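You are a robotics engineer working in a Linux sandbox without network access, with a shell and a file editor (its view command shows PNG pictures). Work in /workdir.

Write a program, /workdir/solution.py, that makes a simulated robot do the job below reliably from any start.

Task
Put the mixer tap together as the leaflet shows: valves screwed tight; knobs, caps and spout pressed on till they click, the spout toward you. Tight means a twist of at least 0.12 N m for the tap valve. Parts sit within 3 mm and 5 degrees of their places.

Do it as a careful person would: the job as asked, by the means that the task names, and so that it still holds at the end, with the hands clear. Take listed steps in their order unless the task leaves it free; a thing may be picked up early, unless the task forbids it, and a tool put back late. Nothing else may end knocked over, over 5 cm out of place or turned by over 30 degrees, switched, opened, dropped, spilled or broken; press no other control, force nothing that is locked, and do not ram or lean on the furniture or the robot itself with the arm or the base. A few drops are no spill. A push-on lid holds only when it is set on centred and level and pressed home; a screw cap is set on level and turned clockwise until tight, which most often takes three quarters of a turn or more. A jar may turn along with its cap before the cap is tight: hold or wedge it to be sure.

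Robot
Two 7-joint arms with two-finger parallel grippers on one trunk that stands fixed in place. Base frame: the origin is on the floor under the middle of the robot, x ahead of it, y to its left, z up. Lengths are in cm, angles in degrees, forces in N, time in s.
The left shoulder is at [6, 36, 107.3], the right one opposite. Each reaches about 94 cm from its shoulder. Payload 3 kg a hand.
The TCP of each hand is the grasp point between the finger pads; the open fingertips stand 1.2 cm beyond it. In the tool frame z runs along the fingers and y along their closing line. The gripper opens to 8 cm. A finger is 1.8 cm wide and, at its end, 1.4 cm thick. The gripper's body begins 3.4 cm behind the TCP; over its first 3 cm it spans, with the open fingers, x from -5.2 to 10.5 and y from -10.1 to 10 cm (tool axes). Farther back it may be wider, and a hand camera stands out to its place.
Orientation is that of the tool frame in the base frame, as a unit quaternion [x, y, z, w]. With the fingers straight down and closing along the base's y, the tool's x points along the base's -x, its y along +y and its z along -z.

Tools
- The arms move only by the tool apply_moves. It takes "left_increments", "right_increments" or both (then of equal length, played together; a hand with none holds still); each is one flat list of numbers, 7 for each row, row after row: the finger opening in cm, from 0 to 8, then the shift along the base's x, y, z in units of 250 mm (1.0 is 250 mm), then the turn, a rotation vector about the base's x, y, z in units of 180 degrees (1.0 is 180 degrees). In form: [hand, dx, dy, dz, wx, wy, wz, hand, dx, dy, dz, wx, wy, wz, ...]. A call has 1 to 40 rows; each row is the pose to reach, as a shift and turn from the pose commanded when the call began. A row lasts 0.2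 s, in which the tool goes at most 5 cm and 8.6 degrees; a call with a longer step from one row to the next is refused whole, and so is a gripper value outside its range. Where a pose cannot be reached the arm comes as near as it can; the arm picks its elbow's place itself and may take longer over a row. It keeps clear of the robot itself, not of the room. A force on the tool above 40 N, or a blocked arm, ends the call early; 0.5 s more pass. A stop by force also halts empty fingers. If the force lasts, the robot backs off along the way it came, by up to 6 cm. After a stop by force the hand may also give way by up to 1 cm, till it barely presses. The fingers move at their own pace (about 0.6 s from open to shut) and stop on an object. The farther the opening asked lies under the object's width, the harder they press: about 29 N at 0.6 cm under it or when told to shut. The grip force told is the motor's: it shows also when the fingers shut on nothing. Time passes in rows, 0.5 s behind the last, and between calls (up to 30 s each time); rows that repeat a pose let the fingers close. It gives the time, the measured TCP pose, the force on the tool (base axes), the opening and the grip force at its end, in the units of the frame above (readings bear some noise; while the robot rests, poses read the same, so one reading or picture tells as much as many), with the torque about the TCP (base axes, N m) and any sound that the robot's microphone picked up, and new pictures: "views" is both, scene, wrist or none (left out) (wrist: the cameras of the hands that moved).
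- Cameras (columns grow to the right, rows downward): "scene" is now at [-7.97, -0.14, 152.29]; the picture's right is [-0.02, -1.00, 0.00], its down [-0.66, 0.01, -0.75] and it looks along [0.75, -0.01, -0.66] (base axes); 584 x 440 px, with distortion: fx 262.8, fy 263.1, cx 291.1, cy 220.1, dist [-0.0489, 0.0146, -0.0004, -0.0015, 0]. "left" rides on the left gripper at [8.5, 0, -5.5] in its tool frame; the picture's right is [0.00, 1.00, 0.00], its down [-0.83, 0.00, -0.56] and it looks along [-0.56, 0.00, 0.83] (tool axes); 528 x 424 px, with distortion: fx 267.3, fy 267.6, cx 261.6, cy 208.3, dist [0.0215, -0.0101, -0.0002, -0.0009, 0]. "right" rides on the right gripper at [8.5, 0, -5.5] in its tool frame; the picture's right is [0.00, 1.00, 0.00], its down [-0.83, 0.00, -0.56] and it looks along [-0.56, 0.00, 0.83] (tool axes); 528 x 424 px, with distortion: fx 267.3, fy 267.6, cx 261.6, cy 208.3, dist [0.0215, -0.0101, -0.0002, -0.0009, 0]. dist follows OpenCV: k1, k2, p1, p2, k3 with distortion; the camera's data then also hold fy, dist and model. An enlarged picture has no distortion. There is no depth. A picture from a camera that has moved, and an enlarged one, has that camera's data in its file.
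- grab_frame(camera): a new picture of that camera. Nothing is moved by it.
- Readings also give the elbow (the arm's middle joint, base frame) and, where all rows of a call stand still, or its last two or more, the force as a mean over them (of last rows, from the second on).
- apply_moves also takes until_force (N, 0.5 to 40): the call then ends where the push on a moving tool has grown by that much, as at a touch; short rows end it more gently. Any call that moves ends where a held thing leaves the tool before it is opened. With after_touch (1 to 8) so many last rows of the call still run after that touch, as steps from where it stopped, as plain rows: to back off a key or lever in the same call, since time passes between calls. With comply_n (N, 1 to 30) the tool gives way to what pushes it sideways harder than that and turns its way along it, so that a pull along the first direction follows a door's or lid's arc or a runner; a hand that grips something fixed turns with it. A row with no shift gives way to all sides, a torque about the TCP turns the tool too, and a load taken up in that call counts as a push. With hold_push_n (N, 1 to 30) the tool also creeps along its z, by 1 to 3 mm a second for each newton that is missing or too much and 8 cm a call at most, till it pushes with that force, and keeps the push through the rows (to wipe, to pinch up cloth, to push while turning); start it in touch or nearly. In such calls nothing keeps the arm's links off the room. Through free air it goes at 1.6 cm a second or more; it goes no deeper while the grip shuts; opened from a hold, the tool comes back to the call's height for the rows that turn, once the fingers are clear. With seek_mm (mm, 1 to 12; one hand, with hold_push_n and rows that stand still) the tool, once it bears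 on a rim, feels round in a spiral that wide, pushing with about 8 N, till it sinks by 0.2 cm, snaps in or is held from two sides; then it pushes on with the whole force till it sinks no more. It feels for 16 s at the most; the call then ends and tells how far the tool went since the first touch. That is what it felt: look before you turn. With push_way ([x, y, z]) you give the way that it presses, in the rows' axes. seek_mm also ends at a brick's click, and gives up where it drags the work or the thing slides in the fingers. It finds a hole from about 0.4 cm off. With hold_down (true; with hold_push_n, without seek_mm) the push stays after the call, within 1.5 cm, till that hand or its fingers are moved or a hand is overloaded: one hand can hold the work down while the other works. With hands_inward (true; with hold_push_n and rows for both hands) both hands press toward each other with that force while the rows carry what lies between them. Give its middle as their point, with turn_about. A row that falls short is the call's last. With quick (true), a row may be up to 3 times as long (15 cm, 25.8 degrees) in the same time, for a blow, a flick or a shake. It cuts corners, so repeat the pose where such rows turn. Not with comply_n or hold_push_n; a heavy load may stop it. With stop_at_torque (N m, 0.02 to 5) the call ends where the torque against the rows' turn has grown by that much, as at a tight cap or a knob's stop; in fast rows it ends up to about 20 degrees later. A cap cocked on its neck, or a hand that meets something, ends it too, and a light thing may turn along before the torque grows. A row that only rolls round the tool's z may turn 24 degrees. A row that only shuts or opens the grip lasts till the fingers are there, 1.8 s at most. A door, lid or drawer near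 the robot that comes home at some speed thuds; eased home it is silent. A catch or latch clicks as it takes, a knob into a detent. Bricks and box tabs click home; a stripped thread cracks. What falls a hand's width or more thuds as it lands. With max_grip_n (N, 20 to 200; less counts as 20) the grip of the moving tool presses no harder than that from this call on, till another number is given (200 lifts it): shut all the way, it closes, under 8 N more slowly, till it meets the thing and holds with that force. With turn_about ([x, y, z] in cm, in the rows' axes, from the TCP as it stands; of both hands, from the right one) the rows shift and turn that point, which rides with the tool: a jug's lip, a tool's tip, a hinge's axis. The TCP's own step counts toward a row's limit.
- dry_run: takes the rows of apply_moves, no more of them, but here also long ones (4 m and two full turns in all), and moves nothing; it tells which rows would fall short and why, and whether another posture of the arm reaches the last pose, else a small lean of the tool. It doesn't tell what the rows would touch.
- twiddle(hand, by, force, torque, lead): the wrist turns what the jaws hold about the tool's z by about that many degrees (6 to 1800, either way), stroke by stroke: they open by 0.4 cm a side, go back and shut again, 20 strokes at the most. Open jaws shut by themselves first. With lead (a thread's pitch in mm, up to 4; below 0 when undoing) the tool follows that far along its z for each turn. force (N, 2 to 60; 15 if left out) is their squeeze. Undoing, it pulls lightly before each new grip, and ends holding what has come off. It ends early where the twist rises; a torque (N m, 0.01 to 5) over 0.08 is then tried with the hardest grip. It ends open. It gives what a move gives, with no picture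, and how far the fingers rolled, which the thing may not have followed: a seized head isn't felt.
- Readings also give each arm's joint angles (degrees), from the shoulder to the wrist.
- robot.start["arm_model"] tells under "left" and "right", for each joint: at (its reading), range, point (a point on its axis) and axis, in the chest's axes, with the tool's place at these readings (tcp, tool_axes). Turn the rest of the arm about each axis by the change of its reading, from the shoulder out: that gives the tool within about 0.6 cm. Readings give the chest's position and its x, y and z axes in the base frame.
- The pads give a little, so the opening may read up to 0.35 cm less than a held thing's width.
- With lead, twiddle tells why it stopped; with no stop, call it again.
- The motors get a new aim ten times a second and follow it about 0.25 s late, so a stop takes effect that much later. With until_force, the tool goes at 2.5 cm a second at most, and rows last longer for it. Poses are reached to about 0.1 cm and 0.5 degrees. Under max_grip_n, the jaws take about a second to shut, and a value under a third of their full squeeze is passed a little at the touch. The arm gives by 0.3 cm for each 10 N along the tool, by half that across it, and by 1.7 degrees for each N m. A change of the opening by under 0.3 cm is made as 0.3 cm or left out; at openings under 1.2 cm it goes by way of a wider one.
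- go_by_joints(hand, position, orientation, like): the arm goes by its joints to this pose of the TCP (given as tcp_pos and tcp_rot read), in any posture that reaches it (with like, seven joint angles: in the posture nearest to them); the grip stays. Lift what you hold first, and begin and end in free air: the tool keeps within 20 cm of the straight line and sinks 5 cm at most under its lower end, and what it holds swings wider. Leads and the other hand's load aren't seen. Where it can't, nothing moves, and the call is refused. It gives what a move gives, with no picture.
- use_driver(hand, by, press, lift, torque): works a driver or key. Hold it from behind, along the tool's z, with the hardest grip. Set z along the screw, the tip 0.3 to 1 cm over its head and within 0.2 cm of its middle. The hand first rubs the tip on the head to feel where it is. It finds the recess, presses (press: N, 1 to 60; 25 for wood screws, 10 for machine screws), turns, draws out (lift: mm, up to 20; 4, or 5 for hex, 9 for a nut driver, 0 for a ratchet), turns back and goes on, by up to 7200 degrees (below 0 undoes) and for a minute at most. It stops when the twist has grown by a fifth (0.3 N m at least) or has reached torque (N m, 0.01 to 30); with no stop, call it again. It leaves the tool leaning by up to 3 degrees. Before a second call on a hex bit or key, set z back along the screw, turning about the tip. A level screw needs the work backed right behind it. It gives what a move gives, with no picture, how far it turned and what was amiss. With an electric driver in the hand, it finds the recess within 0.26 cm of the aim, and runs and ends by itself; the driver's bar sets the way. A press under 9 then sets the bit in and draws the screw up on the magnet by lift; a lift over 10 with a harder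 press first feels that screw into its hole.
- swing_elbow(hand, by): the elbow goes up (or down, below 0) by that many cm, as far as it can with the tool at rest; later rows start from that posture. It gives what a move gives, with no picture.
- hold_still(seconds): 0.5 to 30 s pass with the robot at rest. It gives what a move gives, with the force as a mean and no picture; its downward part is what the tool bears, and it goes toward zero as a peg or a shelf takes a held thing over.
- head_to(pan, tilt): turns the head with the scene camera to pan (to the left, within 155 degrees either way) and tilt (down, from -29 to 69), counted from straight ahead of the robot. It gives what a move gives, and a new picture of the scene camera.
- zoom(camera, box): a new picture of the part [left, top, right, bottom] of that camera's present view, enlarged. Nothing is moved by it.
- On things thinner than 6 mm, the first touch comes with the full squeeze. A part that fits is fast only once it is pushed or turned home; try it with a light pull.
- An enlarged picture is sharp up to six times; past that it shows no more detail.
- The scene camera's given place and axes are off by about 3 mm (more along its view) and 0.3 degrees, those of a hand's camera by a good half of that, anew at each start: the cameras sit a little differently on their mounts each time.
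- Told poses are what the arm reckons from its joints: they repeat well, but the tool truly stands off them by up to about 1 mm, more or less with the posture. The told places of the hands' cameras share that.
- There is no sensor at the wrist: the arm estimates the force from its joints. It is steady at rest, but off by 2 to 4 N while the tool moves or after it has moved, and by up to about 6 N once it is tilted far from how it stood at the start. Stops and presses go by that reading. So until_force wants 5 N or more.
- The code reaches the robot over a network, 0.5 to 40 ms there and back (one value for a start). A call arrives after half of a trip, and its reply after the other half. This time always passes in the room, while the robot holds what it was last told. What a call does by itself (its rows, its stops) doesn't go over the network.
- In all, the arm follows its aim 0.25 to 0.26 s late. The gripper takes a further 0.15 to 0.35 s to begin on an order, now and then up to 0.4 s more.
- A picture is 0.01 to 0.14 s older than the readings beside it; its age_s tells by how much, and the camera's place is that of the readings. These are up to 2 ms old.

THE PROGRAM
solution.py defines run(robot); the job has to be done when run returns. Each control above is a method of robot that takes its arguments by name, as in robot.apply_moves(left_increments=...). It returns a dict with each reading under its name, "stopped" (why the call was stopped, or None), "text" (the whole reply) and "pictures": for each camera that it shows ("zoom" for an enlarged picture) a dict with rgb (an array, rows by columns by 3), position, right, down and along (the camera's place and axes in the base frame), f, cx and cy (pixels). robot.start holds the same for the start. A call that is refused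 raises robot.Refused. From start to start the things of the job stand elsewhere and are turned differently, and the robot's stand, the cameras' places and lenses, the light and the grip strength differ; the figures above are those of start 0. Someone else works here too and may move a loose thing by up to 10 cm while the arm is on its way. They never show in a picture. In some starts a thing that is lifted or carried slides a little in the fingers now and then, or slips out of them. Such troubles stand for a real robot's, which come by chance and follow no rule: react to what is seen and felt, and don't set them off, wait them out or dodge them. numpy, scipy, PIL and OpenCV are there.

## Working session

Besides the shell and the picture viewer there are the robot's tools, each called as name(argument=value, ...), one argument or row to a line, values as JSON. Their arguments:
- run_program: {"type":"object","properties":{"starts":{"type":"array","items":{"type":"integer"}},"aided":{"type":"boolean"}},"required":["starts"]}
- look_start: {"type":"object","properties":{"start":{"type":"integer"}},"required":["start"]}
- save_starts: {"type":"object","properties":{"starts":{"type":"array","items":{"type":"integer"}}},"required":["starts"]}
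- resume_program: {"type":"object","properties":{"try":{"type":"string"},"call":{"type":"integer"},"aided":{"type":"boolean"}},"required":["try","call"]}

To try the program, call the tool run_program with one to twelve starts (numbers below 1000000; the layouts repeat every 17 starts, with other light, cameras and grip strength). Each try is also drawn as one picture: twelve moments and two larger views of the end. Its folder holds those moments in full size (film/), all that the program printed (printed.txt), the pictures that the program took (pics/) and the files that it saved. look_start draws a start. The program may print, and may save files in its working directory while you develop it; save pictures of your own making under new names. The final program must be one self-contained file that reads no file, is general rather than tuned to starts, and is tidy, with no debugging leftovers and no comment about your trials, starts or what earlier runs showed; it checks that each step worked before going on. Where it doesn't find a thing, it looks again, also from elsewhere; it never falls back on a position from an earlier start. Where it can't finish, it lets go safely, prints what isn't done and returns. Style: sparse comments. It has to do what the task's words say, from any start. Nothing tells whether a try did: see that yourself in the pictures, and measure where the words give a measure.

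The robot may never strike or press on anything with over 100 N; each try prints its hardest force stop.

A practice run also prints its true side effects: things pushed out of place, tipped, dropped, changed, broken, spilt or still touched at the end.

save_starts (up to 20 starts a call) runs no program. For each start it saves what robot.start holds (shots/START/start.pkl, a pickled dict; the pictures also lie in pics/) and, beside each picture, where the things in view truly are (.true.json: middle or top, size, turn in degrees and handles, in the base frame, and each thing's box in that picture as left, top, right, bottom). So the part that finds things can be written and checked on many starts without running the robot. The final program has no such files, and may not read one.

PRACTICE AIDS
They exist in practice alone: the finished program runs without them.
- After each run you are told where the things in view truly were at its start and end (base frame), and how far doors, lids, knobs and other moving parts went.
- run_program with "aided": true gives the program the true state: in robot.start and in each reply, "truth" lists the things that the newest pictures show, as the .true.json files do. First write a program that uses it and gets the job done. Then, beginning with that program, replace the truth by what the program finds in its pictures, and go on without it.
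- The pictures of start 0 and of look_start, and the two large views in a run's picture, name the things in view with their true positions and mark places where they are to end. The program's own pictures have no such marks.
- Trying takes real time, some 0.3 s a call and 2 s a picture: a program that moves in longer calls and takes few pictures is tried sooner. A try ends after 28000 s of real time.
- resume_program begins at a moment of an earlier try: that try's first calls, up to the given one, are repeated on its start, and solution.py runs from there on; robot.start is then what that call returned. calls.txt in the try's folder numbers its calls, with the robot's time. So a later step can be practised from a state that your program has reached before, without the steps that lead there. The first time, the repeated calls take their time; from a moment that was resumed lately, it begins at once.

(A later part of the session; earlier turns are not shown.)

```bash
cd /workdir && cat src/75_scout.py src/80_job.py
```

```text
# ---------------------------------------------------------------- looking round

class Overview:
    """The scene camera's view, enlarged piece by piece as it is needed."""

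    def __init__(self, robot, pan, tilt):
        self.robot, self.aim, self.tiles = robot, (pan, tilt), {}
        self.plain = View(robot.head_to(pan=pan, tilt=tilt)["pictures"]["scene"])

    def of(self, px):
        cell = self.plain.size / 6
        first, last = np.clip(np.array([px.min(0), px.max(0)]) // cell, 0, 5).astype(int)
        keys = list(itertools.product(range(first[0], last[0] + 1), range(first[1], last[1] + 1)))
        for key in keys:
            if key not in self.tiles:
                box = np.clip([key * cell - 2, key * cell + cell + 2], 0, self.plain.size).ravel()
                self.tiles[key] = self.robot.zoom(camera="scene", box=box.tolist())["pictures"]["zoom"]
        return panorama([self.tiles[key] for key in keys])

    def around(self, tap):
        return self.of(self.plain.project(tap.apply(grid(20, 40, 0, step=10))))


class Scout:
    """Moves the hands out of each other's way and finds the things on the table."""

    def __init__(self, robot):
        readings = dict(robot.start)
        self.robot = robot
        self.hands = [Hand(robot, readings, name) for name in ("left", "right")]
        self.bench = self.aim = self.scene_shift = None

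    def other(self, hand):
        return self.hands[hand is self.hands[0]]

    def parking(self, hand):
        side = 1 if hand is self.hands[0] else -1
        return Pose([38, 58 * side, 111], turn(Z, 35 * side) @ DOWN)

    def parked(self, hand):
        return norm(hand.pose.p - self.parking(hand).p) < 2

    def go(self, hand, goal):
        relief, other = self.bench.relief() if self.bench else Relief(0), self.other(hand)
        if self.bench and not self.parked(other):
            relief.add(other.pose.apply(np.vstack([other.skin(), FINE_SKIN])))
        hand.travel(goal, relief)

    def park(self, *hands):
        for hand in sorted(hands, key=lambda h: h.load is not None):
            if not self.parked(hand):
                self.go(hand, self.parking(hand))

    def lookout(self, point, half, slant=0, hands=None, ways=range(0, 360, 30)):
        """A view of the point from a hand that stands so many degrees off straight above it."""
        sight, relief, options = np.array([-np.sin(np.radians(25)), 0, np.cos(np.radians(25))]), self.bench.relief(), []
        for hand in hands or [h for h in self.hands if h.load is None]:
            tries = list(itertools.product((23, 29, 37), ways, (0, 12, 24, 36)))
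            rots = [turn(Z, way) @ turn(Y, 25 - off) @ DOWN for _, way, off in tries]
            tools = [Pose(point - rot @ (far * sight + CAMERA.p), rot) for rot, (far, _, _) in zip(rots, tries)]
            cost = 2 * hand.rate(tools, 8, relief, 0) + [far / 3 + abs(off - slant) / 6 for far, _, off in tries]
            options.append(Way(cost.min() + 2 * self.parked(hand), "look", hand, None, tools[cost.argmin()]))
        way = cheapest(options)
        if way.cost > 50:
            return None
        self.park(self.other(way.hand))
        way.hand.grip = 8.0
        self.go(way.hand, way.tool)
        return way.hand.look(point, half)

    def find_bench(self):
        """Finds the tap with the scene camera and measures it with the hands' cameras."""
        for aim in ((0, 48), (35, 48), (-35, 48), (0, 30), (0, 64)):
            overview = Overview(self.robot, *aim)
            seen = find_tap(overview.of(overview.plain.size * np.array([[0.4], [0.6]])))
            if seen:
                break
        else:
            raise Trouble("the tap isn't in sight")
        self.aim, view = aim, overview.around(seen)
        self.bench = Bench(seen)
        self.bench.clutter = clutter(view, seen, self.bench.points())
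        middle, across = seen.apply(SIDE * Z), bearing(seen.r[:, 1])
        views = [self.lookout(middle, 11, 36, [hand], across + ways + np.array([-30, 0, 30]))
                 for hand in self.hands for ways in (0, 180)]
        views = [v for v in views if v]
        sight = unit(middle - view.pos)
        _, tap = search(views, TAP, [seen + d * sight for d in np.arange(-2.4, 2.5, 0.3)], grid(0.8, 0.8, 0, step=0.1), 0.1)
        support, tap = refine(views, TAP, tap, [3, 3, 3, 0, 0, 3], reaches=(4, 3, 2, 2))
        note("tap", support, seen.p, tap.p, bearing(tap.r[:, 0]), [refine(views[i:i + 2], TAP, tap, [3, 3, 3, 0, 0, 3], reaches=(3, 2))[1].p for i in (0, 2) if views[i:]], pics=drawn(views, TAP, tap))
        if len(views) < 2 or support < 0.25:
            raise Trouble("the tap can't be measured")
        seen = Pose(view.on_level(view.project(middle), tap.p[2] + SIDE) - SIDE * Z, tap.r)
        self.scene_shift = tap.p - refine([view], TAP, seen, [3, 3, 0, 0, 0, 3], reaches=(4, 3, 2))[1].p
        view.pos = view.pos + self.scene_shift
        rough, self.bench = self.bench.clutter, Bench(tap)
        self.bench.clutter = rough
        self.bench.take_stock(view, self.bench.spots)
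        self.hunt(self.hidden(view))
        self.bench.clutter = clutter(view, tap, self.bench.points())
        note("survey", [t.kind.name for t in self.bench.missing()], pics=[(View(dict(rgb=cv2.resize(view.rgb, None, fx=.5, fy=.5), position=view.pos, right=view.axes[0], down=view.axes[1], along=view.axes[2], f=view.f / 2, cx=view.c[0] / 2, cy=view.c[1] / 2)),)])

    def hidden(self, view):
        """Weights for a hunt: high where the view can't show the table."""
        places = self.bench.places + Z
        view.screens = [(self.bench.tap, TAP)] + [(t.pose, t.kind.shape) for t in self.bench.standing()]
        return np.where(view.blocked(places), 1.0, 0.01)

    def hunt(self, weights, fallen=False, looks=12):
        """Looks down on the likeliest places until nothing is missing."""
        bench = self.bench
        near = np.exp(-(np.linalg.norm(bench.places[:, None] - bench.places[::3], axis=2) / 9) ** 2)
        for _ in range(looks):
            if not bench.missing() or weights.max() < 1e-3:
                return
            centre = bench.places[::3][np.argmax(weights @ near)]
            weights[np.linalg.norm(bench.places - centre, axis=1) < 7] *= 0.02
            view = self.lookout(centre, 13)
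            if view:
                note("hunt", centre, [t.kind.name for t in bench.missing()], pics=[(view,)])
                for down in (False, True)[:1 + fallen]:
                    bench.take_stock(view, bench.spots, down)
                weights[view.inside(view.project(bench.places), 40) & ~view.blocked(bench.places + Z)] = 0

    def look_again(self, clue):
        """Searches near the clue, then the whole table, for what has gone missing."""
        bench = self.bench
        near = np.exp(-(np.linalg.norm((bench.places - clue)[:, :2], axis=1) / 8) ** 2)
        self.hunt(near.copy(), True, 2)
        if bench.missing():
            self.park(*self.hands)
            view = Overview(self.robot, *self.aim).around(bench.tap)
            view.pos = view.pos + self.scene_shift
            for down in (False, True):
                bench.take_stock(view, bench.spots, down)
            self.hunt(self.hidden(view) + near, True)
        if bench.missing():
            raise Trouble(f"the {bench.missing()[0].kind.name} can't be found")
# ---------------------------------------------------------------- the job

def held_shape(kind):
    return Squashed(kind.shape, 0.5) if kind.soft else kind.shape


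class Job(Scout):
    def __init__(self, robot):
        super().__init__(robot)
        self.clue = None

    def lose(self, thing, why):
        """Marks a thing as missing, to be looked for near where it was."""
        for hand in self.hands:
            if hand.load is thing:
                hand.load, thing.pose = None, hand.pose @ thing.held
        self.clue = thing.middle
        thing.pose = thing.held = thing.step = None
        raise Trouble(f"the {thing.kind.name} {why}")

    def check_load(self, hand):
        if hand.load and hand.opening < 0.25:
            self.lose(hand.load, "slipped out of the hand")

    def sight(self, hand, thing):
        """Measures where a loose thing lies, from just above it."""
        kind, bench = thing.kind, self.bench
        if kind is SPOUT:
            view = hand.look(thing.pose.apply([2, 0, 7]), 10)
        else:
            view = hand.look(thing.middle, max(kind.shape.radius, kind.shape.top / 2) + 1.5)
        view.screens += bench.screens(thing.middle, thing)
        support, pose = settle([view], kind.shape, thing.pose, 1.1)
        if kind is SPOUT:
            support, pose = refine([view], kind.shape, pose, [0.3, 0.3, 0.05, 3, 3, 5])
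        note("sight", kind.name, support, pose.p, pose.p - thing.pose.p, pose.axis, tru(hand, kind, pose), pics=drawn([view], kind.shape, pose))
        if support < 0.27:
            self.lose(thing, "is no longer where it was")
        if bench.on_rack(thing):
            bench.shift_rack((pose.p - thing.pose.p) * [1, 1, 0])
        thing.pose = pose if abs(pose.axis[2]) > 0.94 else lying(pose)

    def pick(self, thing, way):
        hand, kind, planned = way.hand, thing.kind, thing.pose
        self.park(self.other(hand))
        hand.grip = min(way.grip.wide, 8.0)
        self.go(hand, way.tool + HOVER * Z)
        self.sight(hand, thing)
        tool = thing.pose @ planned.inverse() @ way.tool
        pos, rot = np.array([tool.p, way.tool.p]), np.array([tool.r, way.tool.r])
        room = self.bench.relief(thing).room(pos, rot, FINE_SKIN + hand.grip / 2 * FINE_SPREAD)
        if norm(tool.p - way.tool.p) > 0.12 and (room[0] < min(0.5, room[1]) or hand.arm.overreach(pos, rot)[0] > 0):
            note("replan", room)
            return
        hand.line(tool + 4 * Z, hold=0)
        hand.descend(tool, 12)
        note("down", hand.pose.p - tool.p, room, hand.reading("wrist_force"))
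        if norm(hand.pose.p - tool.p) > 0.3:
            raise Trouble(f"the hand didn't get down to the {kind.name}")
        hand.shut(way.grip.width)
        note("grip", hand.opening, way.grip.width, hand.reading("grip_force"))
        least, most = (0.9, 3.1) if kind.soft else (1.6, 5) if way.grip.rough else way.grip.width + np.array([-0.55, 0.5])
        if not max(least, 0.25) < hand.opening < most:
            hand.jaws(way.grip.wide)
            raise Trouble(f"the jaws didn't close on the {kind.name}")
        held = hand.pose.inverse() @ thing.pose
        thing.held, thing.rough, hand.load = held if way.grip.rough else centred(held), way.grip.rough, thing
        if kind is SPOUT:
            self.draw_spout(hand, thing.pose)
        else:
            hand.line(hand.pose + 3 * Z, step=1.5)
        self.check_load(hand)

    def draw_spout(self, hand, pose):
        """The spout leans in its socket and jams unless it is set straight first."""
        straight = from_rotvec(0.85 * rotvec(swing(pose.axis, Z)))
        hand.line(about(hand.pose, pose.apply(1.05 * Z), straight))
        hand.line(hand.pose + 2.6 * Z, step=0.3)
        hand.line(hand.pose + 2 * Z, step=1)

    def study(self, hand):
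        """Measures how the part sits in the hand, and gives its pose."""
        self.check_load(hand)
        thing = hand.load
        kind, shape, pose = thing.kind, held_shape(thing.kind), hand.pose @ thing.held
        if kind is SPOUT:
            view = hand.look(pose.apply(3.5 * Z), 5)
        else:
            view = hand.look(pose.apply(kind.middle), max(shape.radius, shape.top / 2) + 1)
        axes, reaches = hand.pose.r, (12, 8, 6, 4, 3, 2)
        poses = [about(pose, pose.p, turn(pose.axis, a)) for a in (range(0, 60, 10) if kind is VALVE else (0,))]
        _, near = search([view], shape, poses, grid(0.15, 0, 0, step=0.03) @ axes.T, 0.03)
        support, near = refine([view], shape, near, [0.1, 0.05, 0.02, 1, 1, 3], axes, reaches)
        pad = hand.pose.apply(PAD)
        poses = [about(near, pad, turn(axes[:, 1], a)) for a in range(-24, 25, 4)]
        _, far = search([view], shape, poses, grid(0.8, 0, 0.8, step=0.05) @ axes.T, 0.04)
        better, far = refine([view], shape, far, [0.3, 0.05, 0.3, 1, 5, 3], axes, reaches)
        i = hand.pose.inverse()
        note("held", kind.name, hand.opening, thing.held.p, support, (i @ near).p, (i @ near).axis, better, (i @ far).p, (i @ far).axis, tru(hand, kind, near), pics=drawn([view], shape, near) + drawn([view], shape, far))
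        if better > max(0.3, 1.4 * support):
            pose = far
        elif support > 0.15:
            pose = near
        thing.held = hand.pose.inverse() @ pose
        return pose

    def mark(self, hand, step, screens):
        """The middle of the step's post at its shoulder, as this hand's camera finds it."""
        post = self.bench.post(step.post)
        tall = [t for t in self.bench.stack(step.post) if t.kind in (VALVE, SHROUD, KNOB)]
        shape, pose = (tall[-1].kind.shape, tall[-1].pose) if tall else (POSTS[step.post], post)
        view = hand.look(pose.apply(shape.top * Z), 2.8)
        view.screens += screens + [(t.pose, t.kind.shape) for t in self.bench.stack(step.post) if t.pose is not pose]
        _, found = search([view], shape, [pose], grid(0.3, 0.3, 0, step=0.03), 0.03)
        support, found = refine([view], shape, found, [1, 1, 0.03, 0, 0, 0])
        note("mark", support, found.p - pose.p, pics=drawn([view], shape, found))
        return np.array([*(found if support > 0.25 else pose).p[:2], post.p[2]])

    def lower(self, hand, step, tool, facing):
        """Brings the held part down on its post; gives the post's middle and the height that the foot reached."""
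        thing = hand.load
        planned = tool @ thing.held
        self.go(hand, tool + (self.bench.post(step.post).p[2] + step.clear + 2.2 - planned.p[2]) * Z)
        for attempt in range(3):
            pose = self.study(hand)
            if angle(pose.axis, Z) > 12:
                raise Trouble(f"the {thing.kind.name} has turned in the hand")
            foot = self.mark(hand, step, [(pose, held_shape(thing.kind))])
            rot = facing @ thing.held.r.T if thing.kind is SPOUT else swing(pose.axis, Z) @ hand.pose.r
            level = Pose(foot - rot @ thing.held.p, rot)
            depth = self.bench.release_height(step, Grip(thing.kind, thing.held.inverse()))
            hand.line(level + (step.clear + 0.6) * Z, step=2)
            note("near", hand.pose.p - level.p)
            reply = hand.descend(level + depth * Z, 8, 0.4)
            self.check_load(hand)
            height = hand.pose.p[2] - level.p[2]
            note("in", brief(reply), hand.pose.p - level.p, depth, hand.reading("wrist_force"), tru(hand, thing.kind, hand.pose @ thing.held))
            if height < step.high:
                return foot, height
            hand.line(level + (step.clear + 2.2) * Z, step=2)
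        raise Trouble(f"the {thing.kind.name} doesn't go on")

    def let_go(self, hand):
        thing = hand.load
        for opening in (2.2, 2.8, 3.7) if thing.kind.soft else (hand.opening + 0.4, hand.opening + 1.2):
            hand.jaws(opening)
        thing.pose, thing.held, hand.load = hand.pose @ thing.held, None, None

    def inspect(self, hand, thing, step, foot):
        """Measures a part on its post; tells whether it shows there."""
        kind = thing.kind
        pose = Pose(foot + step.home * Z, self.bench.goal(step, 0).r)
        view = hand.look(pose.apply(kind.middle), 10 if kind is SPOUT else 3.6)
        view.screens += [(t.pose, t.kind.shape) for t in self.bench.stack(step.post) if t is not thing and t.kind is KNOB]
        if kind in (JUMPER, VALVE, SPOUT):
            view.screens.append((Pose(foot), POSTS[step.post]))
        poses = [pose @ Pose(0 * Z, turn(Z, a)) for a in (range(0, 60, 10) if kind is VALVE else (0,))]
        _, pose = search([view], kind.shape, poses, grid(0.09, 0.09, 0.6, step=0.045) + 0.3 * Z, 0.03)
        support, thing.pose = refine([view], kind.shape, pose, [0.05, 0.05, 0.5, 4, 4, 10])
        note("after", kind.name, support, thing.pose.p - foot, thing.pose.axis, tru(hand, kind, thing.pose), pics=drawn([view], kind.shape, thing.pose))
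        return support > 0.22

    def seated(self, thing, step, foot):
        return abs(thing.pose.p[2] - foot[2] - step.home) < 0.25 and angle(thing.pose.axis, Z) < 4

    def fit(self, step, way):
        hand, thing, kind = way.hand, way.hand.load, step.kind
        hand.clicked = False
        foot, height = self.lower(hand, step, way.tool, self.bench.goal(step, 0).r)
        if kind in (KNOB, SPOUT):
            hand.press((18, 26, 30))
        self.let_go(hand)
        thing.step = step
        if kind is VALVE:
            self.screw(hand, thing, foot)
        if kind in (KNOB, RED_CAP, BLUE_CAP) and not hand.clicked:
            self.push_home(hand, foot + (step.home + kind.shape.top) * Z)
        hand.line(hand.pose + 7 * Z, step=2.5)
        if kind is INSERT:
            thing.pose = Pose(foot + step.home * Z)
            view = hand.look(foot, 3)
            shown = view.painted("green", foot + LIP * Z + circle(0.5))
            note("green", shown, tru(hand, kind, thing.pose), pics=[(view,)])
        else:
            shown = self.inspect(hand, thing, step, foot)
            note("seated", shown, self.seated(thing, step, foot), hand.clicked)
        if not shown:
            self.lose(thing, "isn't on its post")

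    def push_home(self, hand, top):
        """Presses on the top of a part with the shut fingertips."""
        rot = hand.pose.r
        tips = TIPS @ rot.T
        edge = tips.mean(0) if np.ptp(tips[:, 2]) < 0.1 else 0.3 * tips.mean(0) + 0.7 * tips[tips[:, 2].argmin()]
        touch = Pose(top - [*edge[:2], tips[:, 2].min()], rot)
        hand.line(Pose([*hand.pose.p[:2], touch.p[2] + 1.2], rot), step=1.5)
        hand.jaws(0)
        hand.line(touch + 1.2 * Z)
        hand.descend(touch + -0.2 * Z, 8, 0.4)
        hand.press((18, 26, 30))

    def screw(self, hand, thing, foot):
        """Takes the valve by its hexagon and turns it until it is tight."""
        hand.jaws(3.5)
        hand.descend(Pose(foot + 2.6 * Z, swing(hand.pose.axis, -Z) @ hand.pose.r), 8, 1)
        for _ in range(3):
            reply = hand.call("twiddle", hand=hand.name, by=900, force=15, torque=0.2, lead=1.5)
            note("twiddle", brief(reply), hand.pose.p - foot, hand.opening)
            if "rose to the torque" in reply["text"]:
                break
        hand.grip = min(hand.opening, 8.0)

    def set_down(self, step, way):
        hand, thing = way.hand, way.hand.load
        if thing.kind is SPOUT:
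            self.lower(hand, step._replace(low=-1.5), way.tool, (way.tool @ thing.held).r)
        else:
            planned = way.tool @ thing.held
            self.go(hand, way.tool + 3 * Z)
            pose = hand.pose @ thing.held if thing.rough else self.study(hand)
            tool = about(hand.pose, pose.p, swing(pose.axis, planned.axis)) + (planned.p - pose.p)
            hand.descend(tool + 0.08 * Z, 8, 0.7)
            self.check_load(hand)
        self.let_go(hand)
        if thing.kind is not SPOUT:
            thing.pose = planned
        hand.line(hand.pose + 4 * Z)

    def hand_over(self, planner, way):
        taker, giver = way.hand, self.other(way.hand)
        thing, kind = giver.load, giver.load.kind
        meetings = planner.meetings(giver, way)
        if not meetings:
            raise Trouble("the hands can't meet")
        note("meet", meetings[0].p, meetings[0].axis, meetings[0].r[:, 0])
        self.go(giver, meetings[0])
        self.study(giver)
        pose = giver.pose @ centred(thing.held)
        taker.grip = min(way.grip.wide, 8.0)
        tool = pose @ way.grip.pose
        self.go(taker, tool + -12 * tool.axis)
        taker.line(tool + -4 * tool.axis)
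        self.check_load(giver)
        view = taker.look(pose.apply(kind.middle), 3.5)
        view.screens.append((giver.pose, Gripper(giver.opening)))
        offered = giver.pose @ thing.held
        _, seen = search([view], kind.shape, [offered], grid(0.4, 0.4, 0.4, step=0.05), 0.04)
        support, seen = refine([view], kind.shape, seen, [0.15, 0.15, 0.15, 1, 1, 1])
        note("offer", support, seen.p - offered.p, seen.axis - offered.axis, pics=drawn([view], kind.shape, seen))
        if support > 0.2:
            pose = seen @ offered.inverse() @ pose
        tool = pose @ way.grip.pose
        taker.line(tool + -2.5 * tool.axis, hold=0)
        taker.line(tool, step=1.5, until_force=10)
        if norm(taker.pose.p - tool.p) > 0.3:
            raise Trouble("the hands didn't meet")
        taker.shut(way.grip.width)
        note("took", taker.opening, taker.reading("wrist_force"), giver.reading("wrist_force"))
        if abs(taker.opening - way.grip.width + 0.1) > 0.35:
            taker.jaws(way.grip.wide)
            raise Trouble(f"the other hand didn't get hold of the {kind.name}")
        thing.held, taker.load, giver.load = centred(taker.pose.inverse() @ pose), thing, None
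        giver.jaws(giver.opening + 1.6)
        giver.line(giver.pose + -9 * giver.pose.axis)
        self.park(giver)

    def advance(self, step):
        """Makes the next move toward a step."""
        bench = self.bench
        hand = next((h for h in self.hands if h.load), None)
        if hand is None:
            if bench.missing():
                self.look_again(self.clue)
            things = [t for t in bench.things if t.kind is step.kind and t.loose]
            way, thing = min(((Planner(bench, self.hands, step, t).begin(), t) for t in things), key=lambda w: w[0].cost)
            if way.hand is None:
                raise Trouble(f"the {step.kind.name} can't be got at")
            note("plan", step.kind.name, way.cost, way.hand.name, way.grip.tilt, way.grip.rough, hand_time(self))
            return self.pick(thing, way)
        self.check_load(hand)
        self.park(self.other(hand))
        planner = Planner(bench, self.hands, step, hand.load)
        way = planner.onward(hand, Grip(step.kind, centred(hand.load.held).inverse() if not hand.load.rough else hand.load.held.inverse(), rough=hand.load.rough))
        note("onward", way.action, way.cost)
        if way.cost > 2 * HOPELESS:
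            raise Trouble(f"there is no way on with the {step.kind.name}")
        if not hand.load.rough:
            hand.load.held = centred(hand.load.held)
        if way.action == "hand over":
            self.hand_over(planner, way)
        elif way.action == "set down":
            self.set_down(step, way)
        else:
            self.fit(step, way)

    def clear_the_way(self):
        """Moves the parts that the growing tap would shut in."""
        bench = self.bench
        for thing in sorted(bench.things, key=lambda t: -t.kind.shape.top):
            index = max(i for i, step in enumerate(STEPS) if step.kind is thing.kind)
            if np.abs(bench.tap.local(thing.middle))[:2].max() > 25 or bench.on_rack(thing) or index < 8:
                continue
            planner = Planner(bench, self.hands, STEPS[index], thing)
            now = cheapest(planner.takes([thing.pose])[0]).cost
            for step in STEPS[:index]:
                planner.here.add(bench.goal(step, step.home).apply(step.kind.skin))
            later = cheapest(planner.takes([thing.pose])[0]).cost
            note("later", thing.kind.name, now, later)
            if later > 14 and (later > now + 3 or later > HOPELESS):
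                self.persist(lambda: self.move_aside(thing, STEPS[index]))

    def move_aside(self, thing, step):
        """Makes the next move toward having the thing on a free spot; tells when it is there."""
        if self.bench.missing():
            self.look_again(self.clue)
            return True
        planner = Planner(self.bench, self.hands, step, thing)
        hand = next((h for h in self.hands if h.load), None)
        if hand is None:
            way = planner.begin([planner.relayed])
            note("aside", thing.kind.name, way.cost)
            return way.hand is None or self.pick(thing, way)
        self.set_down(step, planner.relayed(hand, Grip(thing.kind, thing.held.inverse())))
        return True

    def recover(self):
        """Backs the hands off after a mishap."""
        for hand in self.hands:
            try:
                self.check_load(hand)
            except Trouble as trouble:
                print(trouble)
            if not self.parked(hand):
                back = -6 * hand.pose.axis if self.other(hand).load else 5 * Z
                hand.line(hand.pose + back, step=2)

    def persist(self, move):
        """Repeats a move until it tells that it is done."""
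        mishaps = 0
        for _ in range(24):
            try:
                if move():
                    return
            except (Trouble, self.robot.Refused) as trouble:
                print(f"Trying again: {trouble}.")
                self.recover()
                mishaps += 1
                if mishaps > 3:
                    break
        raise Trouble("too many tries")

    def done(self, step):
        return any(t.step is step for t in self.bench.things)

    def run(self):
        for hand in self.hands:
            hand.calibrate()
            hand.grip = 8.0
        self.park(*self.hands)
        self.find_bench()
        self.clear_the_way()
        for step in STEPS:
            self.persist(lambda: self.advance(step) or self.done(step))


def run(robot):
    job = Job(robot)
    try:
        job.run()
        print("The tap is assembled.")
    except Trouble as trouble:
        print(f"Stopped: {trouble}.")
    job.park(*job.hands)
```

```bash
cd /workdir && cat runs/026_start1/printed.txt | cut -c1-260
```

```text
1 mount left [ 0.003  0.062 -0.068  0.068 -0.    -0.04 ]
2 mount right [ 0.052  0.013 -0.104 -0.143 -0.     0.06 ]
3 tap 0.432 [64.868 20.583 73.386] [64.344 20.505 74.113] -45.168 [array([64.37 , 20.479, 74.106]), array([64.331, 20.53 , 74.091])]
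4 found blue index cap 0.767 [36.315  7.032 74.112] [-0.  0.  1.]
5 found flow insert 0.757 [59.526 28.356 74.112] [-0.  0.  1.]
6 found red index cap 0.691 [80.885 43.57  74.112] [0. 0. 1.]
7 found tap knob 0.662 [84.367 30.706 74.113] [-0.  0.  1.]
8 found washer jumper 0.655 [48.486 20.417 74.113] [-0.  0.  1.]
9 found valve shroud 0.652 [81.136 21.791 74.113] [-0.  0.  1.]
10 found washer jumper 0.65 [46.017 13.238 74.113] [-0.  0.  1.]
11 found swan-neck spout 0.581 [ 51.876 -11.211  75.311] [ 0.025 -0.022  0.999]
12 found valve shroud 0.563 [63.03   4.82  74.112] [-0.  0.  1.]
13 found spout collar 0.535 [75.494 37.104 74.11 ] [0. 0. 1.]
14 found valve seal 0.529 [42.188  0.008 76.312] [ 0. -0.  1.]
15 found tap knob 0.511 [75.965 51.409 74.112] [0. 0. 1.]
16 found valve seal 0.492 [45.433 -3.793 76.312] [ 0. -0.  1.]
17 found tap valve 0.482 [74.245 13.058 75.781] [-0.981  0.068 -0.182]
18 found tap valve 0.22 [59.246 33.212 75.78 ] [-0.799  0.574 -0.182]
19 hunt [67.177 21.911 74.113] ['spout ring']
20 hunt [58.667 13.451 74.113] ['spout ring']
21 hunt [79.917 26.117 74.113] ['spout ring']
22 hunt [75.745 50.171 74.113] ['spout ring']
23 hunt [ 58.592 -12.005  74.113] ['spout ring']
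24 found spout ring 0.618 [48.467 -7.541 76.308] [-0.  0.  1.]
25 survey []
26 later tap valve 43.918 43.918
27 later tap valve 0.627 0.627
28 later valve shroud 0.727 0.727
29 later valve shroud 0.219 0.219
30 later tap knob 0.249 0.299
31 plan flow insert 1.723 left 6.0 False t=114 real=109 cpu=52
32 sight flow insert 0.731 [59.531 28.395 74.099] [ 0.005  0.04  -0.013] [0. 0. 1.] TRUE d[-0.03  0.   -0.1 ] tilt 0
33 down [0.05  0.014 0.004] [1.5 1.5] [-0.8 -0.9 -1.3]
34 grip 1.61 1.76 29.2
35 onward fit 0.002
36 held flow insert 1.61 [0.247 0.    2.056] 0.554 [ 0.26  -0.003  2.067] [-0.099  0.001 -0.995] 0.733 [ 0.194 -0.005  2.129] [-0.104  0.002 -0.995] TRUE d[ 0.05 -0.01 -0.09] tilt 0
37 mark 0.529 [ 0.054 -0.045 -0.032]
38 near [-0.035  0.006  0.945]
39 in [] [-0.015 -0.044 -0.465] -0.438 [ 0.3 -1.4 -0.9] TRUE d[ 0.01 -0.02 -0.05] tilt 0
40 green 1.0 TRUE d[ 0.    0.04 -0.11] tilt 0
41 plan spout collar 7.18 left 6.0 False t=149 real=130 cpu=56
42 sight spout collar 0.638 [75.655 37.108 74.056] [ 0.162  0.003 -0.054] [0. 0. 1.] TRUE d[-0.06 -0.01 -0.11] tilt 0
43 down [ 0.039  0.007 -0.043] [1.5 2. ] [-0.1  1.2 -1.5]
44 grip 4.51 4.6 29.2
45 onward fit 6.449
46 held spout collar 4.51 [-0.17   0.     1.414] 0.57 [-0.181 -0.009  1.416] [ 0.109  0.008 -0.994] 0.57 [-0.185 -0.01   1.418] [ 0.11   0.009 -0.994] TRUE d[-0.01  0.07 -0.05] tilt 1
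47 mark 0.469 [ 0.045 -0.057 -0.017]
48 near [-0.006 -0.018  0.98 ]
49 in [] [ 0.024  0.032 -4.06 ] -4.0 [1.2 0.7 0.4] TRUE d[-0.01  0.12 -0.  ] tilt 0
50 after spout collar 0.348 [ 0.003  0.004 -4.284] [0.009 0.001 1.   ] TRUE d[ 0.    0.05 -0.08] tilt 0
51 seated True True False
52 plan washer jumper 0.27 left 0.0 False t=178 real=156 cpu=62
53 sight washer jumper 0.678 [45.839 13.261 74.094] [-0.178  0.023 -0.019] [0. 0. 1.] TRUE d[ 0.06  0.04 -0.14] tilt 0
54 down [ 0.021 -0.051  0.046] [3. 3.] [ 0.   1.9 -0.8]
55 grip 0.5 0.6 29.2
56 onward fit 0.219
57 held washer jumper 0.5 [0.015 0.    2.836] 0.656 [-0.011 -0.013  2.836] [ 0.008  0.004 -1.   ] 0.673 [-0.068 -0.016  2.891] [ 0.013  0.008 -1.   ] TRUE d[-0.01  0.   -0.03] tilt 1
58 mark 0.575 [ 0.004 -0.04  -0.044]
59 near [0.016 0.007 1.001]
60 in [] [-0.004  0.027 -1.039] -1.0 [ 1.   0.2 -0.9] TRUE d[-0.03  0.05 -0.12] tilt 1
61 after washer jumper 0.552 [ 0.037 -0.091 -1.415] [-0.003  0.008  1.   ] TRUE d[-0.07  0.16  0.05] tilt 0
62 seated True True False
63 plan washer jumper 0.246 left 0.0 False t=204 real=175 cpu=65
64 sight washer jumper 0.653 [48.394 20.441 74.11 ] [-0.092  0.024 -0.003] [-0.  0.  1.] TRUE d[ 0.01  0.06 -0.16] tilt 0
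65 down [ 0.056  0.069 -0.01 ] [3. 3.] [ 1.9 -0.3 -1.3]
66 grip 0.5 0.6 29.4
67 onward fit 0.221
68 held washer jumper 0.5 [-0.029  0.     2.791] 0.661 [-0.038  0.009  2.791] [ 0.005 -0.003 -1.   ] 0.706 [-0.094  0.007  2.846] [ 0.008  0.002 -1.   ] TRUE d[ 0.02 -0.02 -0.14] tilt 1
69 mark 0.569 [ 0.057 -0.063 -0.029]
70 near [ 0.041 -0.007  0.966]
71 in [] [-0.029 -0.007 -1.044] -1.0 [-0.3 -0.4  0.3] TRUE d[-0.08  0.02 -0.12] tilt 1
72 after washer jumper 0.501 [ 0.041 -0.055 -1.366] [-0.008  0.007  1.   ] TRUE d[-0.14  0.16  0.  ] tilt 0
73 seated True True False
74 plan valve seal 3.229 left 0.0 False t=225 real=192 cpu=69
75 sight valve seal 0.553 [45.2   -3.849 76.288] [-0.233 -0.056 -0.024] [ 0. -0.  1.] TRUE d[-0.    0.05 -0.09] tilt 0
76 down [-0.    -0.021  0.022] [0.75 0.75] [ 1.3  1.1 -0.1]
77 grip 1.27 3.02 28.9
78 onward fit 0.204
79 held valve seal 1.27 [0.013 0.    1.282] 0.309 [-0.045 -0.001  1.277] [ 0.023 -0.004 -1.   ] 0.419 [-0.565  0.003  1.639] [ 0.096 -0.005 -0.995] TRUE d[-0.1   0.01 -0.  ] tilt 5
80 mark 0.548 [ 0.054 -0.007 -0.053]
81 near [-0.021 -0.009  2.28 ]
82 in [] [ 0.029 -0.039  0.37 ] 0.33 [ 0.9  0.8 -0.8] TRUE d[-0.12 -0.02  0.02] tilt 3
83 after valve seal 0.504 [ 0.058 -0.021 -0.183] [-0.026 -0.004  1.   ] TRUE d[-0.14  0.07  0.07] tilt 0
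84 seated True True False
85 plan valve seal 3.271 left 0.0 False t=251 real=214 cpu=73
86 sight valve seal 0.568 [41.982  0.004 76.289] [ 0.026  0.052 -0.024] [ 0. -0.  1.] TRUE d[ 0.02  0.1  -0.09] tilt 0
87 down [-0.022  0.036 -0.019] [0.75 0.75] [-0.5  1.  -1.2]
88 grip 1.3 3.02 26.8
89 onward fit 0.209
90 held valve seal 1.3 [-0.045  0.     1.231] 0.409 [-0.011  0.032  1.232] [-0.001  0.004 -1.   ] 0.458 [-0.697  0.004  1.73 ] [ 0.057  0.004 -0.998] TRUE d[ 0.02 -0.01 -0.04] tilt 1
91 mark 0.515 [ 0.075 -0.024 -0.034]
92 near [ 0.042 -0.084  2.295]
93 in [] [0.052 0.026 0.365] 0.333 [ 1.7  0.3 -0.3] TRUE d[ 0.02 -0.05 -0.08] tilt 0
94 after valve seal 0.448 [ 0.097 -0.036 -0.09 ] [0.004 0.004 1.   ] TRUE d[-0.13  0.01 -0.02] tilt 0
95 seated True True False
96 plan spout ring 7.221 left 6.0 False t=276 real=234 cpu=75
97 sight spout ring 0.512 [48.354 -7.591 76.291] [ 0.094 -0.046 -0.016] [-0.  0.  1.] TRUE d[ 0.05 -0.01 -0.09] tilt 0
98 down [ 0.022 -0.034 -0.048] [0.75 0.75] [1.1 0.6 0.5]
99 grip 2.86 3.02 29.3
100 onward fit 0.012
101 held spout ring 2.86 [-0.22   0.     1.242] 0.364 [-0.205  0.     1.242] [ 0.101  0.    -0.995] 0.367 [-0.175 -0.     1.225] [ 0.093 -0.    -0.996] TRUE d[ 0.02  0.06 -0.1 ] tilt 0
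102 mark 0.534 [-0.028 -0.045 -0.033]
103 near [0.008 0.004 0.86 ]
104 in [] [-0.002 -0.016  0.13 ] 0.1 [-0.8 -1.  -1. ] TRUE d[-0.02  0.06 -0.04] tilt 1
105 after spout ring 0.498 [ 0.002 -0.039 -0.034] [ 0.028 -0.005  1.   ] TRUE d[ 0.08  0.08 -0.08] tilt 0
106 seated True True False
107 wedged left 3.685 [350.448   6.361  -1.04    0.009   0.13    0.494] 3.891
108 wedged right 8.709 [160.365  20.101  -3.031   0.016   0.798   1.   ] 3.956
109 plan tap valve 22.366 left 90.0 False t=302 real=268 cpu=92
110 sight tap valve 0.306 [59.267 33.375 75.773] [ 0.022  0.163 -0.007] [-0.751  0.634 -0.182] TRUE d[ 0.22 -0.1  -0.26] tilt 108
111 down [-0.035  0.077 -0.025] [3. 3.] [0.9 2.2 1.4]
112 grip 2.45 2.54 29.3
113 onward set down 22.31
114 held tap valve 2.45 [-2.169  0.     0.478] 0.293 [-2.041 -0.001  0.489] [ 0.999 -0.002  0.033] 0.627 [-2.418 -0.019  0.479] [0.991 0.009 0.136] TRUE d[ 0.24 -0.24 -0.17] tilt 108
115 wedged left 3.313 [348.816   6.668  -0.192  -0.008   0.011   0.609] 3.912
116 wedged right 8.709 [160.365  20.101  -3.031   0.016   0.798   1.   ] 3.956
117 plan tap valve 14.092 right 90.0 False t=344 real=311 cpu=111
118 sight tap valve 0.282 [46.544 19.271 75.775] [-0.272  0.274 -0.007] [-0.69   0.701 -0.182] TRUE d[ 0.01 -0.05 -0.26] tilt 108
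119 down [-0.006 -0.073 -0.037] [3. 3.] [ 1.3 -2.1  2.1]
120 grip 2.47 2.54 29.2
121 onward hand over 13.56
122 meet [45.252 20.561 91.113] [ 0.354  0.612 -0.707] [-0.354 -0.612 -0.707]
123 held tap valve 2.47 [2.041 0.    0.448] 0.335 [ 2.163 -0.015  0.458] [-1.     0.016  0.017] 0.436 [ 1.966 -0.01   0.568] [-0.991  0.012  0.131] TRUE d[ 0.13  0.22 -0.14] tilt 52
124 offer 0.318 [0.244 0.331 0.036] [ 0.004  0.003 -0.005]
125 took 0.72 [ 2.  -0.5  1.3] [2.  0.  1.9]
126 onward fit 0.004
127 held tap valve 0.72 [0.026 0.    4.242] 0.427 [ 0.21  -0.03   4.239] [-0.026  0.005 -1.   ] 0.614 [ 0.212 -0.039  4.439] [-0.097  0.01  -0.995] TRUE d[ 0.11  0.11 -0.26] tilt 5
128 mark 0.509 [ 0.045 -0.006 -0.027]
129 near [-0.04   0.007  2.318]
130 in ["stopped in row 8 (left hand): the force on the tool changed by as much as was asked; the commanded pose now lies on the row's line, as far along as the tool got"] [-0.03   0.007  0.038] -0.1 [ 1.2  0.1 -1.4] TRUE d[-0.05  0.04 -0.1 ] tilt 0
131 twiddle ['fingers rolled: 900.0', 'strokes: 6'] [-0.049 -0.028  2.377] 3.89
132 twiddle ['fingers rolled: 203.0', 'strokes: 3', 'stopped: the twist at the wrist rose to the torque asked for'] [-0.069 -0.058  2.367] 3.89
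133 after tap valve 0.636 [-0.078 -0.054 -0.463] [ 0.    -0.004  1.   ] TRUE d[-0.    0.11 -0.  ] tilt 0
134 seated True True False
135 wedged left 3.441 [351.03    6.251  -0.508  -0.002   0.28    0.797] 3.884
136 wedged right 10.032 [171.465  16.021  -3.803  -0.013   0.876   0.957] 3.85
137 plan tap valve 29.57 left 106.772 True t=499 real=469 cpu=132
138 sight tap valve 0.239 [74.413 13.037 75.78 ] [ 0.168 -0.022 -0.001] [-0.982  0.053 -0.182] TRUE d[ 0.1   0.04 -0.27] tilt 108
Trying again: the tap valve is no longer where it was.
139 hunt [71.39  11.999 74.113] ['tap valve']
140 found tap valve 0.429 [74.587 13.012 75.777] [-0.978  0.102 -0.182]
141 plan tap valve 32.17 left 108.0 False t=527 real=499 cpu=145
142 sight tap valve 0.277 [74.32  12.993 75.753] [-0.267 -0.019 -0.024] [-0.979  0.094 -0.182] TRUE d[ 0.18 -0.   -0.24] tilt 108
143 replan [0.375 0.5  ]
144 plan tap valve 35.76 left 108.0 False t=543 real=520 cpu=155
145 sight tap valve 0.251 [74.464 12.967 75.725] [ 0.145 -0.026 -0.028] [-0.979  0.089 -0.182] TRUE d[ 0.04  0.03 -0.22] tilt 108
Trying again: the tap valve is no longer where it was.
146 hunt [71.39  11.999 74.113] ['tap valve']
147 found tap valve 0.429 [74.57  13.037 75.778] [-0.979  0.09  -0.182]
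148 plan tap valve 32.168 left 108.0 False t=561 real=545 cpu=168
149 sight tap valve 0.288 [74.351 12.974 75.753] [-0.219 -0.063 -0.025] [-0.979  0.093 -0.182] TRUE d[ 0.15  0.02 -0.24] tilt 108
150 replan [0.375 0.5  ]
151 plan tap valve 35.759 left 108.0 False t=577 real=562 cpu=178
152 sight tap valve 0.25 [74.442 12.978 75.721] [ 0.091  0.005 -0.032] [-0.979  0.089 -0.182] TRUE d[ 0.06  0.02 -0.21] tilt 108
Trying again: the tap valve is no longer where it was.
153 hunt [71.39  11.999 74.113] ['tap valve']
154 found tap valve 0.426 [74.543 13.059 75.777] [-0.979  0.093 -0.182]
155 plan tap valve 36.17 left 108.0 False t=595 real=584 cpu=190
156 sight tap valve 0.284 [74.332 13.005 75.751] [-0.211 -0.054 -0.025] [-0.979  0.093 -0.182] TRUE d[ 0.17 -0.02 -0.24] tilt 108
157 down [-0.06   0.056 -0.068] [0.375 0.375] [ 1.4  0.6 -2. ]
158 grip 2.47 2.54 28.4
159 onward set down 22.145
160 held tap valve 2.47 [-2.347  0.    -0.308] 0.203 [-2.432 -0.01  -0.29 ] [0.945 0.003 0.328] 0.602 [-2.488 -0.011 -0.366] [0.905 0.005 0.426] TRUE d[-0.   -0.01 -0.19] tilt 108
161 plan tap valve 14.116 right 90.0 False t=638 real=624 cpu=202
162 sight tap valve 0.293 [40.158 15.078 75.775] [-0.283  0.304 -0.006] [-0.697  0.693 -0.182] TRUE d[ 0.01 -0.04 -0.26] tilt 108
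163 down [ 0.007 -0.044  0.023] [3. 3.] [ 1.9 -1.2  1.2]
164 grip 2.45 2.54 29.2
165 onward hand over 13.851
166 meet [45.252 20.561 91.113] [ 0.354  0.612 -0.707] [-0.354 -0.612 -0.707]
167 held tap valve 2.45 [2.049 0.    0.538] 0.327 [ 2.255 -0.008  0.552] [-1.     0.     0.009] 0.538 [ 2.137 -0.011  0.602] [-0.994  0.008  0.104] TRUE d[ 0.1   0.26 -0.12] tilt 51
168 offer 0.632 [ 0.076  0.002 -0.052] [-0.003  0.006 -0.004]
169 took 0.72 [ 1.3  0.6 -1. ] [ 2.4 -0.7  1.6]
170 onward fit 0.012
171 held tap valve 0.72 [0.014 0.    4.381] 0.631 [ 0.031 -0.015  4.381] [ 0.002  0.003 -1.   ] 0.631 [ 0.031 -0.017  4.384] [ 0.     0.004 -1.   ] TRUE d[-0.06  0.02  0.  ] tilt 0
172 mark 0.543 [ 0.091 -0.064 -0.026]
173 near [0.029 0.027 2.256]
174 in [] [-0.001  0.027  0.026] -0.1 [0.8 0.8 1.3] TRUE d[-0.04 -0.02 -0.09] tilt 0
175 twiddle ['fingers rolled: 900.0', 'strokes: 6'] [-0.065  0.017  2.277] 3.89
176 twiddle ['fingers rolled: 188.0', 'strokes: 3', 'stopped: the twist at the wrist rose to the torque asked for'] [-0.105 -0.013  2.227] 3.89
177 after tap valve 0.628 [-0.103  0.002 -0.429] [-0.003 -0.002  1.   ] TRUE d[ 0.06  0.02 -0.03] tilt 0
178 seated True True False
179 plan valve shroud 0.595 left 0.0 False t=781 real=740 cpu=210
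180 sight valve shroud 0.645 [81.141 21.655 74.07 ] [ 0.005 -0.135 -0.043] [0. 0. 1.] TRUE d[-0.04  0.04 -0.07] tilt 0
181 down [-0.021 -0.005  0.01 ] [2. 2.] [ 1.3  1.4 -1.1]
182 grip 3.98 4.07 29.2
183 onward fit 0.328
184 held valve shroud 3.98 [-0.007  0.     3.21 ] 0.594 [-0.017 -0.015  3.232] [ 0.001  0.006 -1.   ] 0.605 [-0.024 -0.016  3.239] [ 0.     0.006 -1.   ] TRUE d[-0.    0.03 -0.02] tilt 0
185 mark 0.655 [ 0.032 -0.015  0.01 ]
186 near [ 0.011 -0.103  4.795]
187 in [] [ 0.051  0.067 -1.565] -1.65 [ 0.5  0.4 -1.7] TRUE d[ 0.02  0.05 -0.05] tilt 0
188 after valve shroud 0.559 [ 0.046  0.067 -1.858] [0.    0.002 1.   ] TRUE d[ 0.02  0.04 -0.05] tilt 0
189 seated True True False
190 plan valve shroud 0.521 right 0.0 False t=808 real=762 cpu=214
191 sight valve shroud 0.698 [62.881  4.791 74.075] [-0.149 -0.029 -0.038] [-0.  0.  1.] TRUE d[ 0.02  0.01 -0.07] tilt 0
192 down [ 0.029 -0.001 -0.055] [2. 2.] [ 1.7 -1.   2. ]
193 grip 3.98 4.07 29.5
194 onward fit 0.353
195 held valve shroud 3.98 [0.031 0.    3.135] 0.598 [0.029 0.005 3.175] [ 0.003 -0.    -1.   ] 0.618 [0.014 0.004 3.189] [ 0.002 -0.    -1.   ] TRUE d[ 0.    0.05 -0.05] tilt 0
196 mark 0.606 [0.051 0.064 0.003]
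197 near [ 0.037 -0.054  4.782]
198 in [] [ 0.017  0.006 -1.638] -1.65 [ 0.7 -0.3  1. ] TRUE d[-0.01 -0.06 -0.08] tilt 0
199 after valve shroud 0.615 [-0.048  0.08  -1.857] [-0.003 -0.     1.   ] TRUE d[-0.04 -0.03 -0.06] tilt 0
200 seated True True False
201 plan tap knob 0.067 left 0.0 False t=843 real=787 cpu=217
202 travel ['left hand out of reach, approached as far as the arm can: row 18 (row 18: the arm is stretched; short by 2.9 cm and 2.0 degrees)'] [-1.737  2.314 28.817]
Trying again: the left hand didn't get there (None).
203 plan tap knob 0.067 left 0.0 False t=858 real=795 cpu=219
204 travel ['left hand out of reach, approached as far as the arm can: row 2 (row 2: the arm is stretched; short by 2.8 cm and 2.0 degrees)'] [-1.847  2.124 29.017]
Trying again: the left hand didn't get there (None).
205 plan tap knob 0.067 left 0.0 False t=862 real=798 cpu=220
206 travel ['left hand out of reach, approached as far as the arm can: row 2 (row 2: the arm is stretched; short by 2.7 cm and 2.0 degrees)'] [-1.967  1.944 29.467]
Trying again: the left hand didn't get there (None).
207 plan tap knob 0.067 left 0.0 False t=864 real=801 cpu=222
208 travel ['left hand out of reach, approached as far as the arm can: row 2 (row 2: the arm is stretched; short by 2.8 cm and 2.0 degrees)'] [-2.037  1.814 29.707]
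Trying again: the left hand didn't get there (None).
Stopped: too many tries.
```

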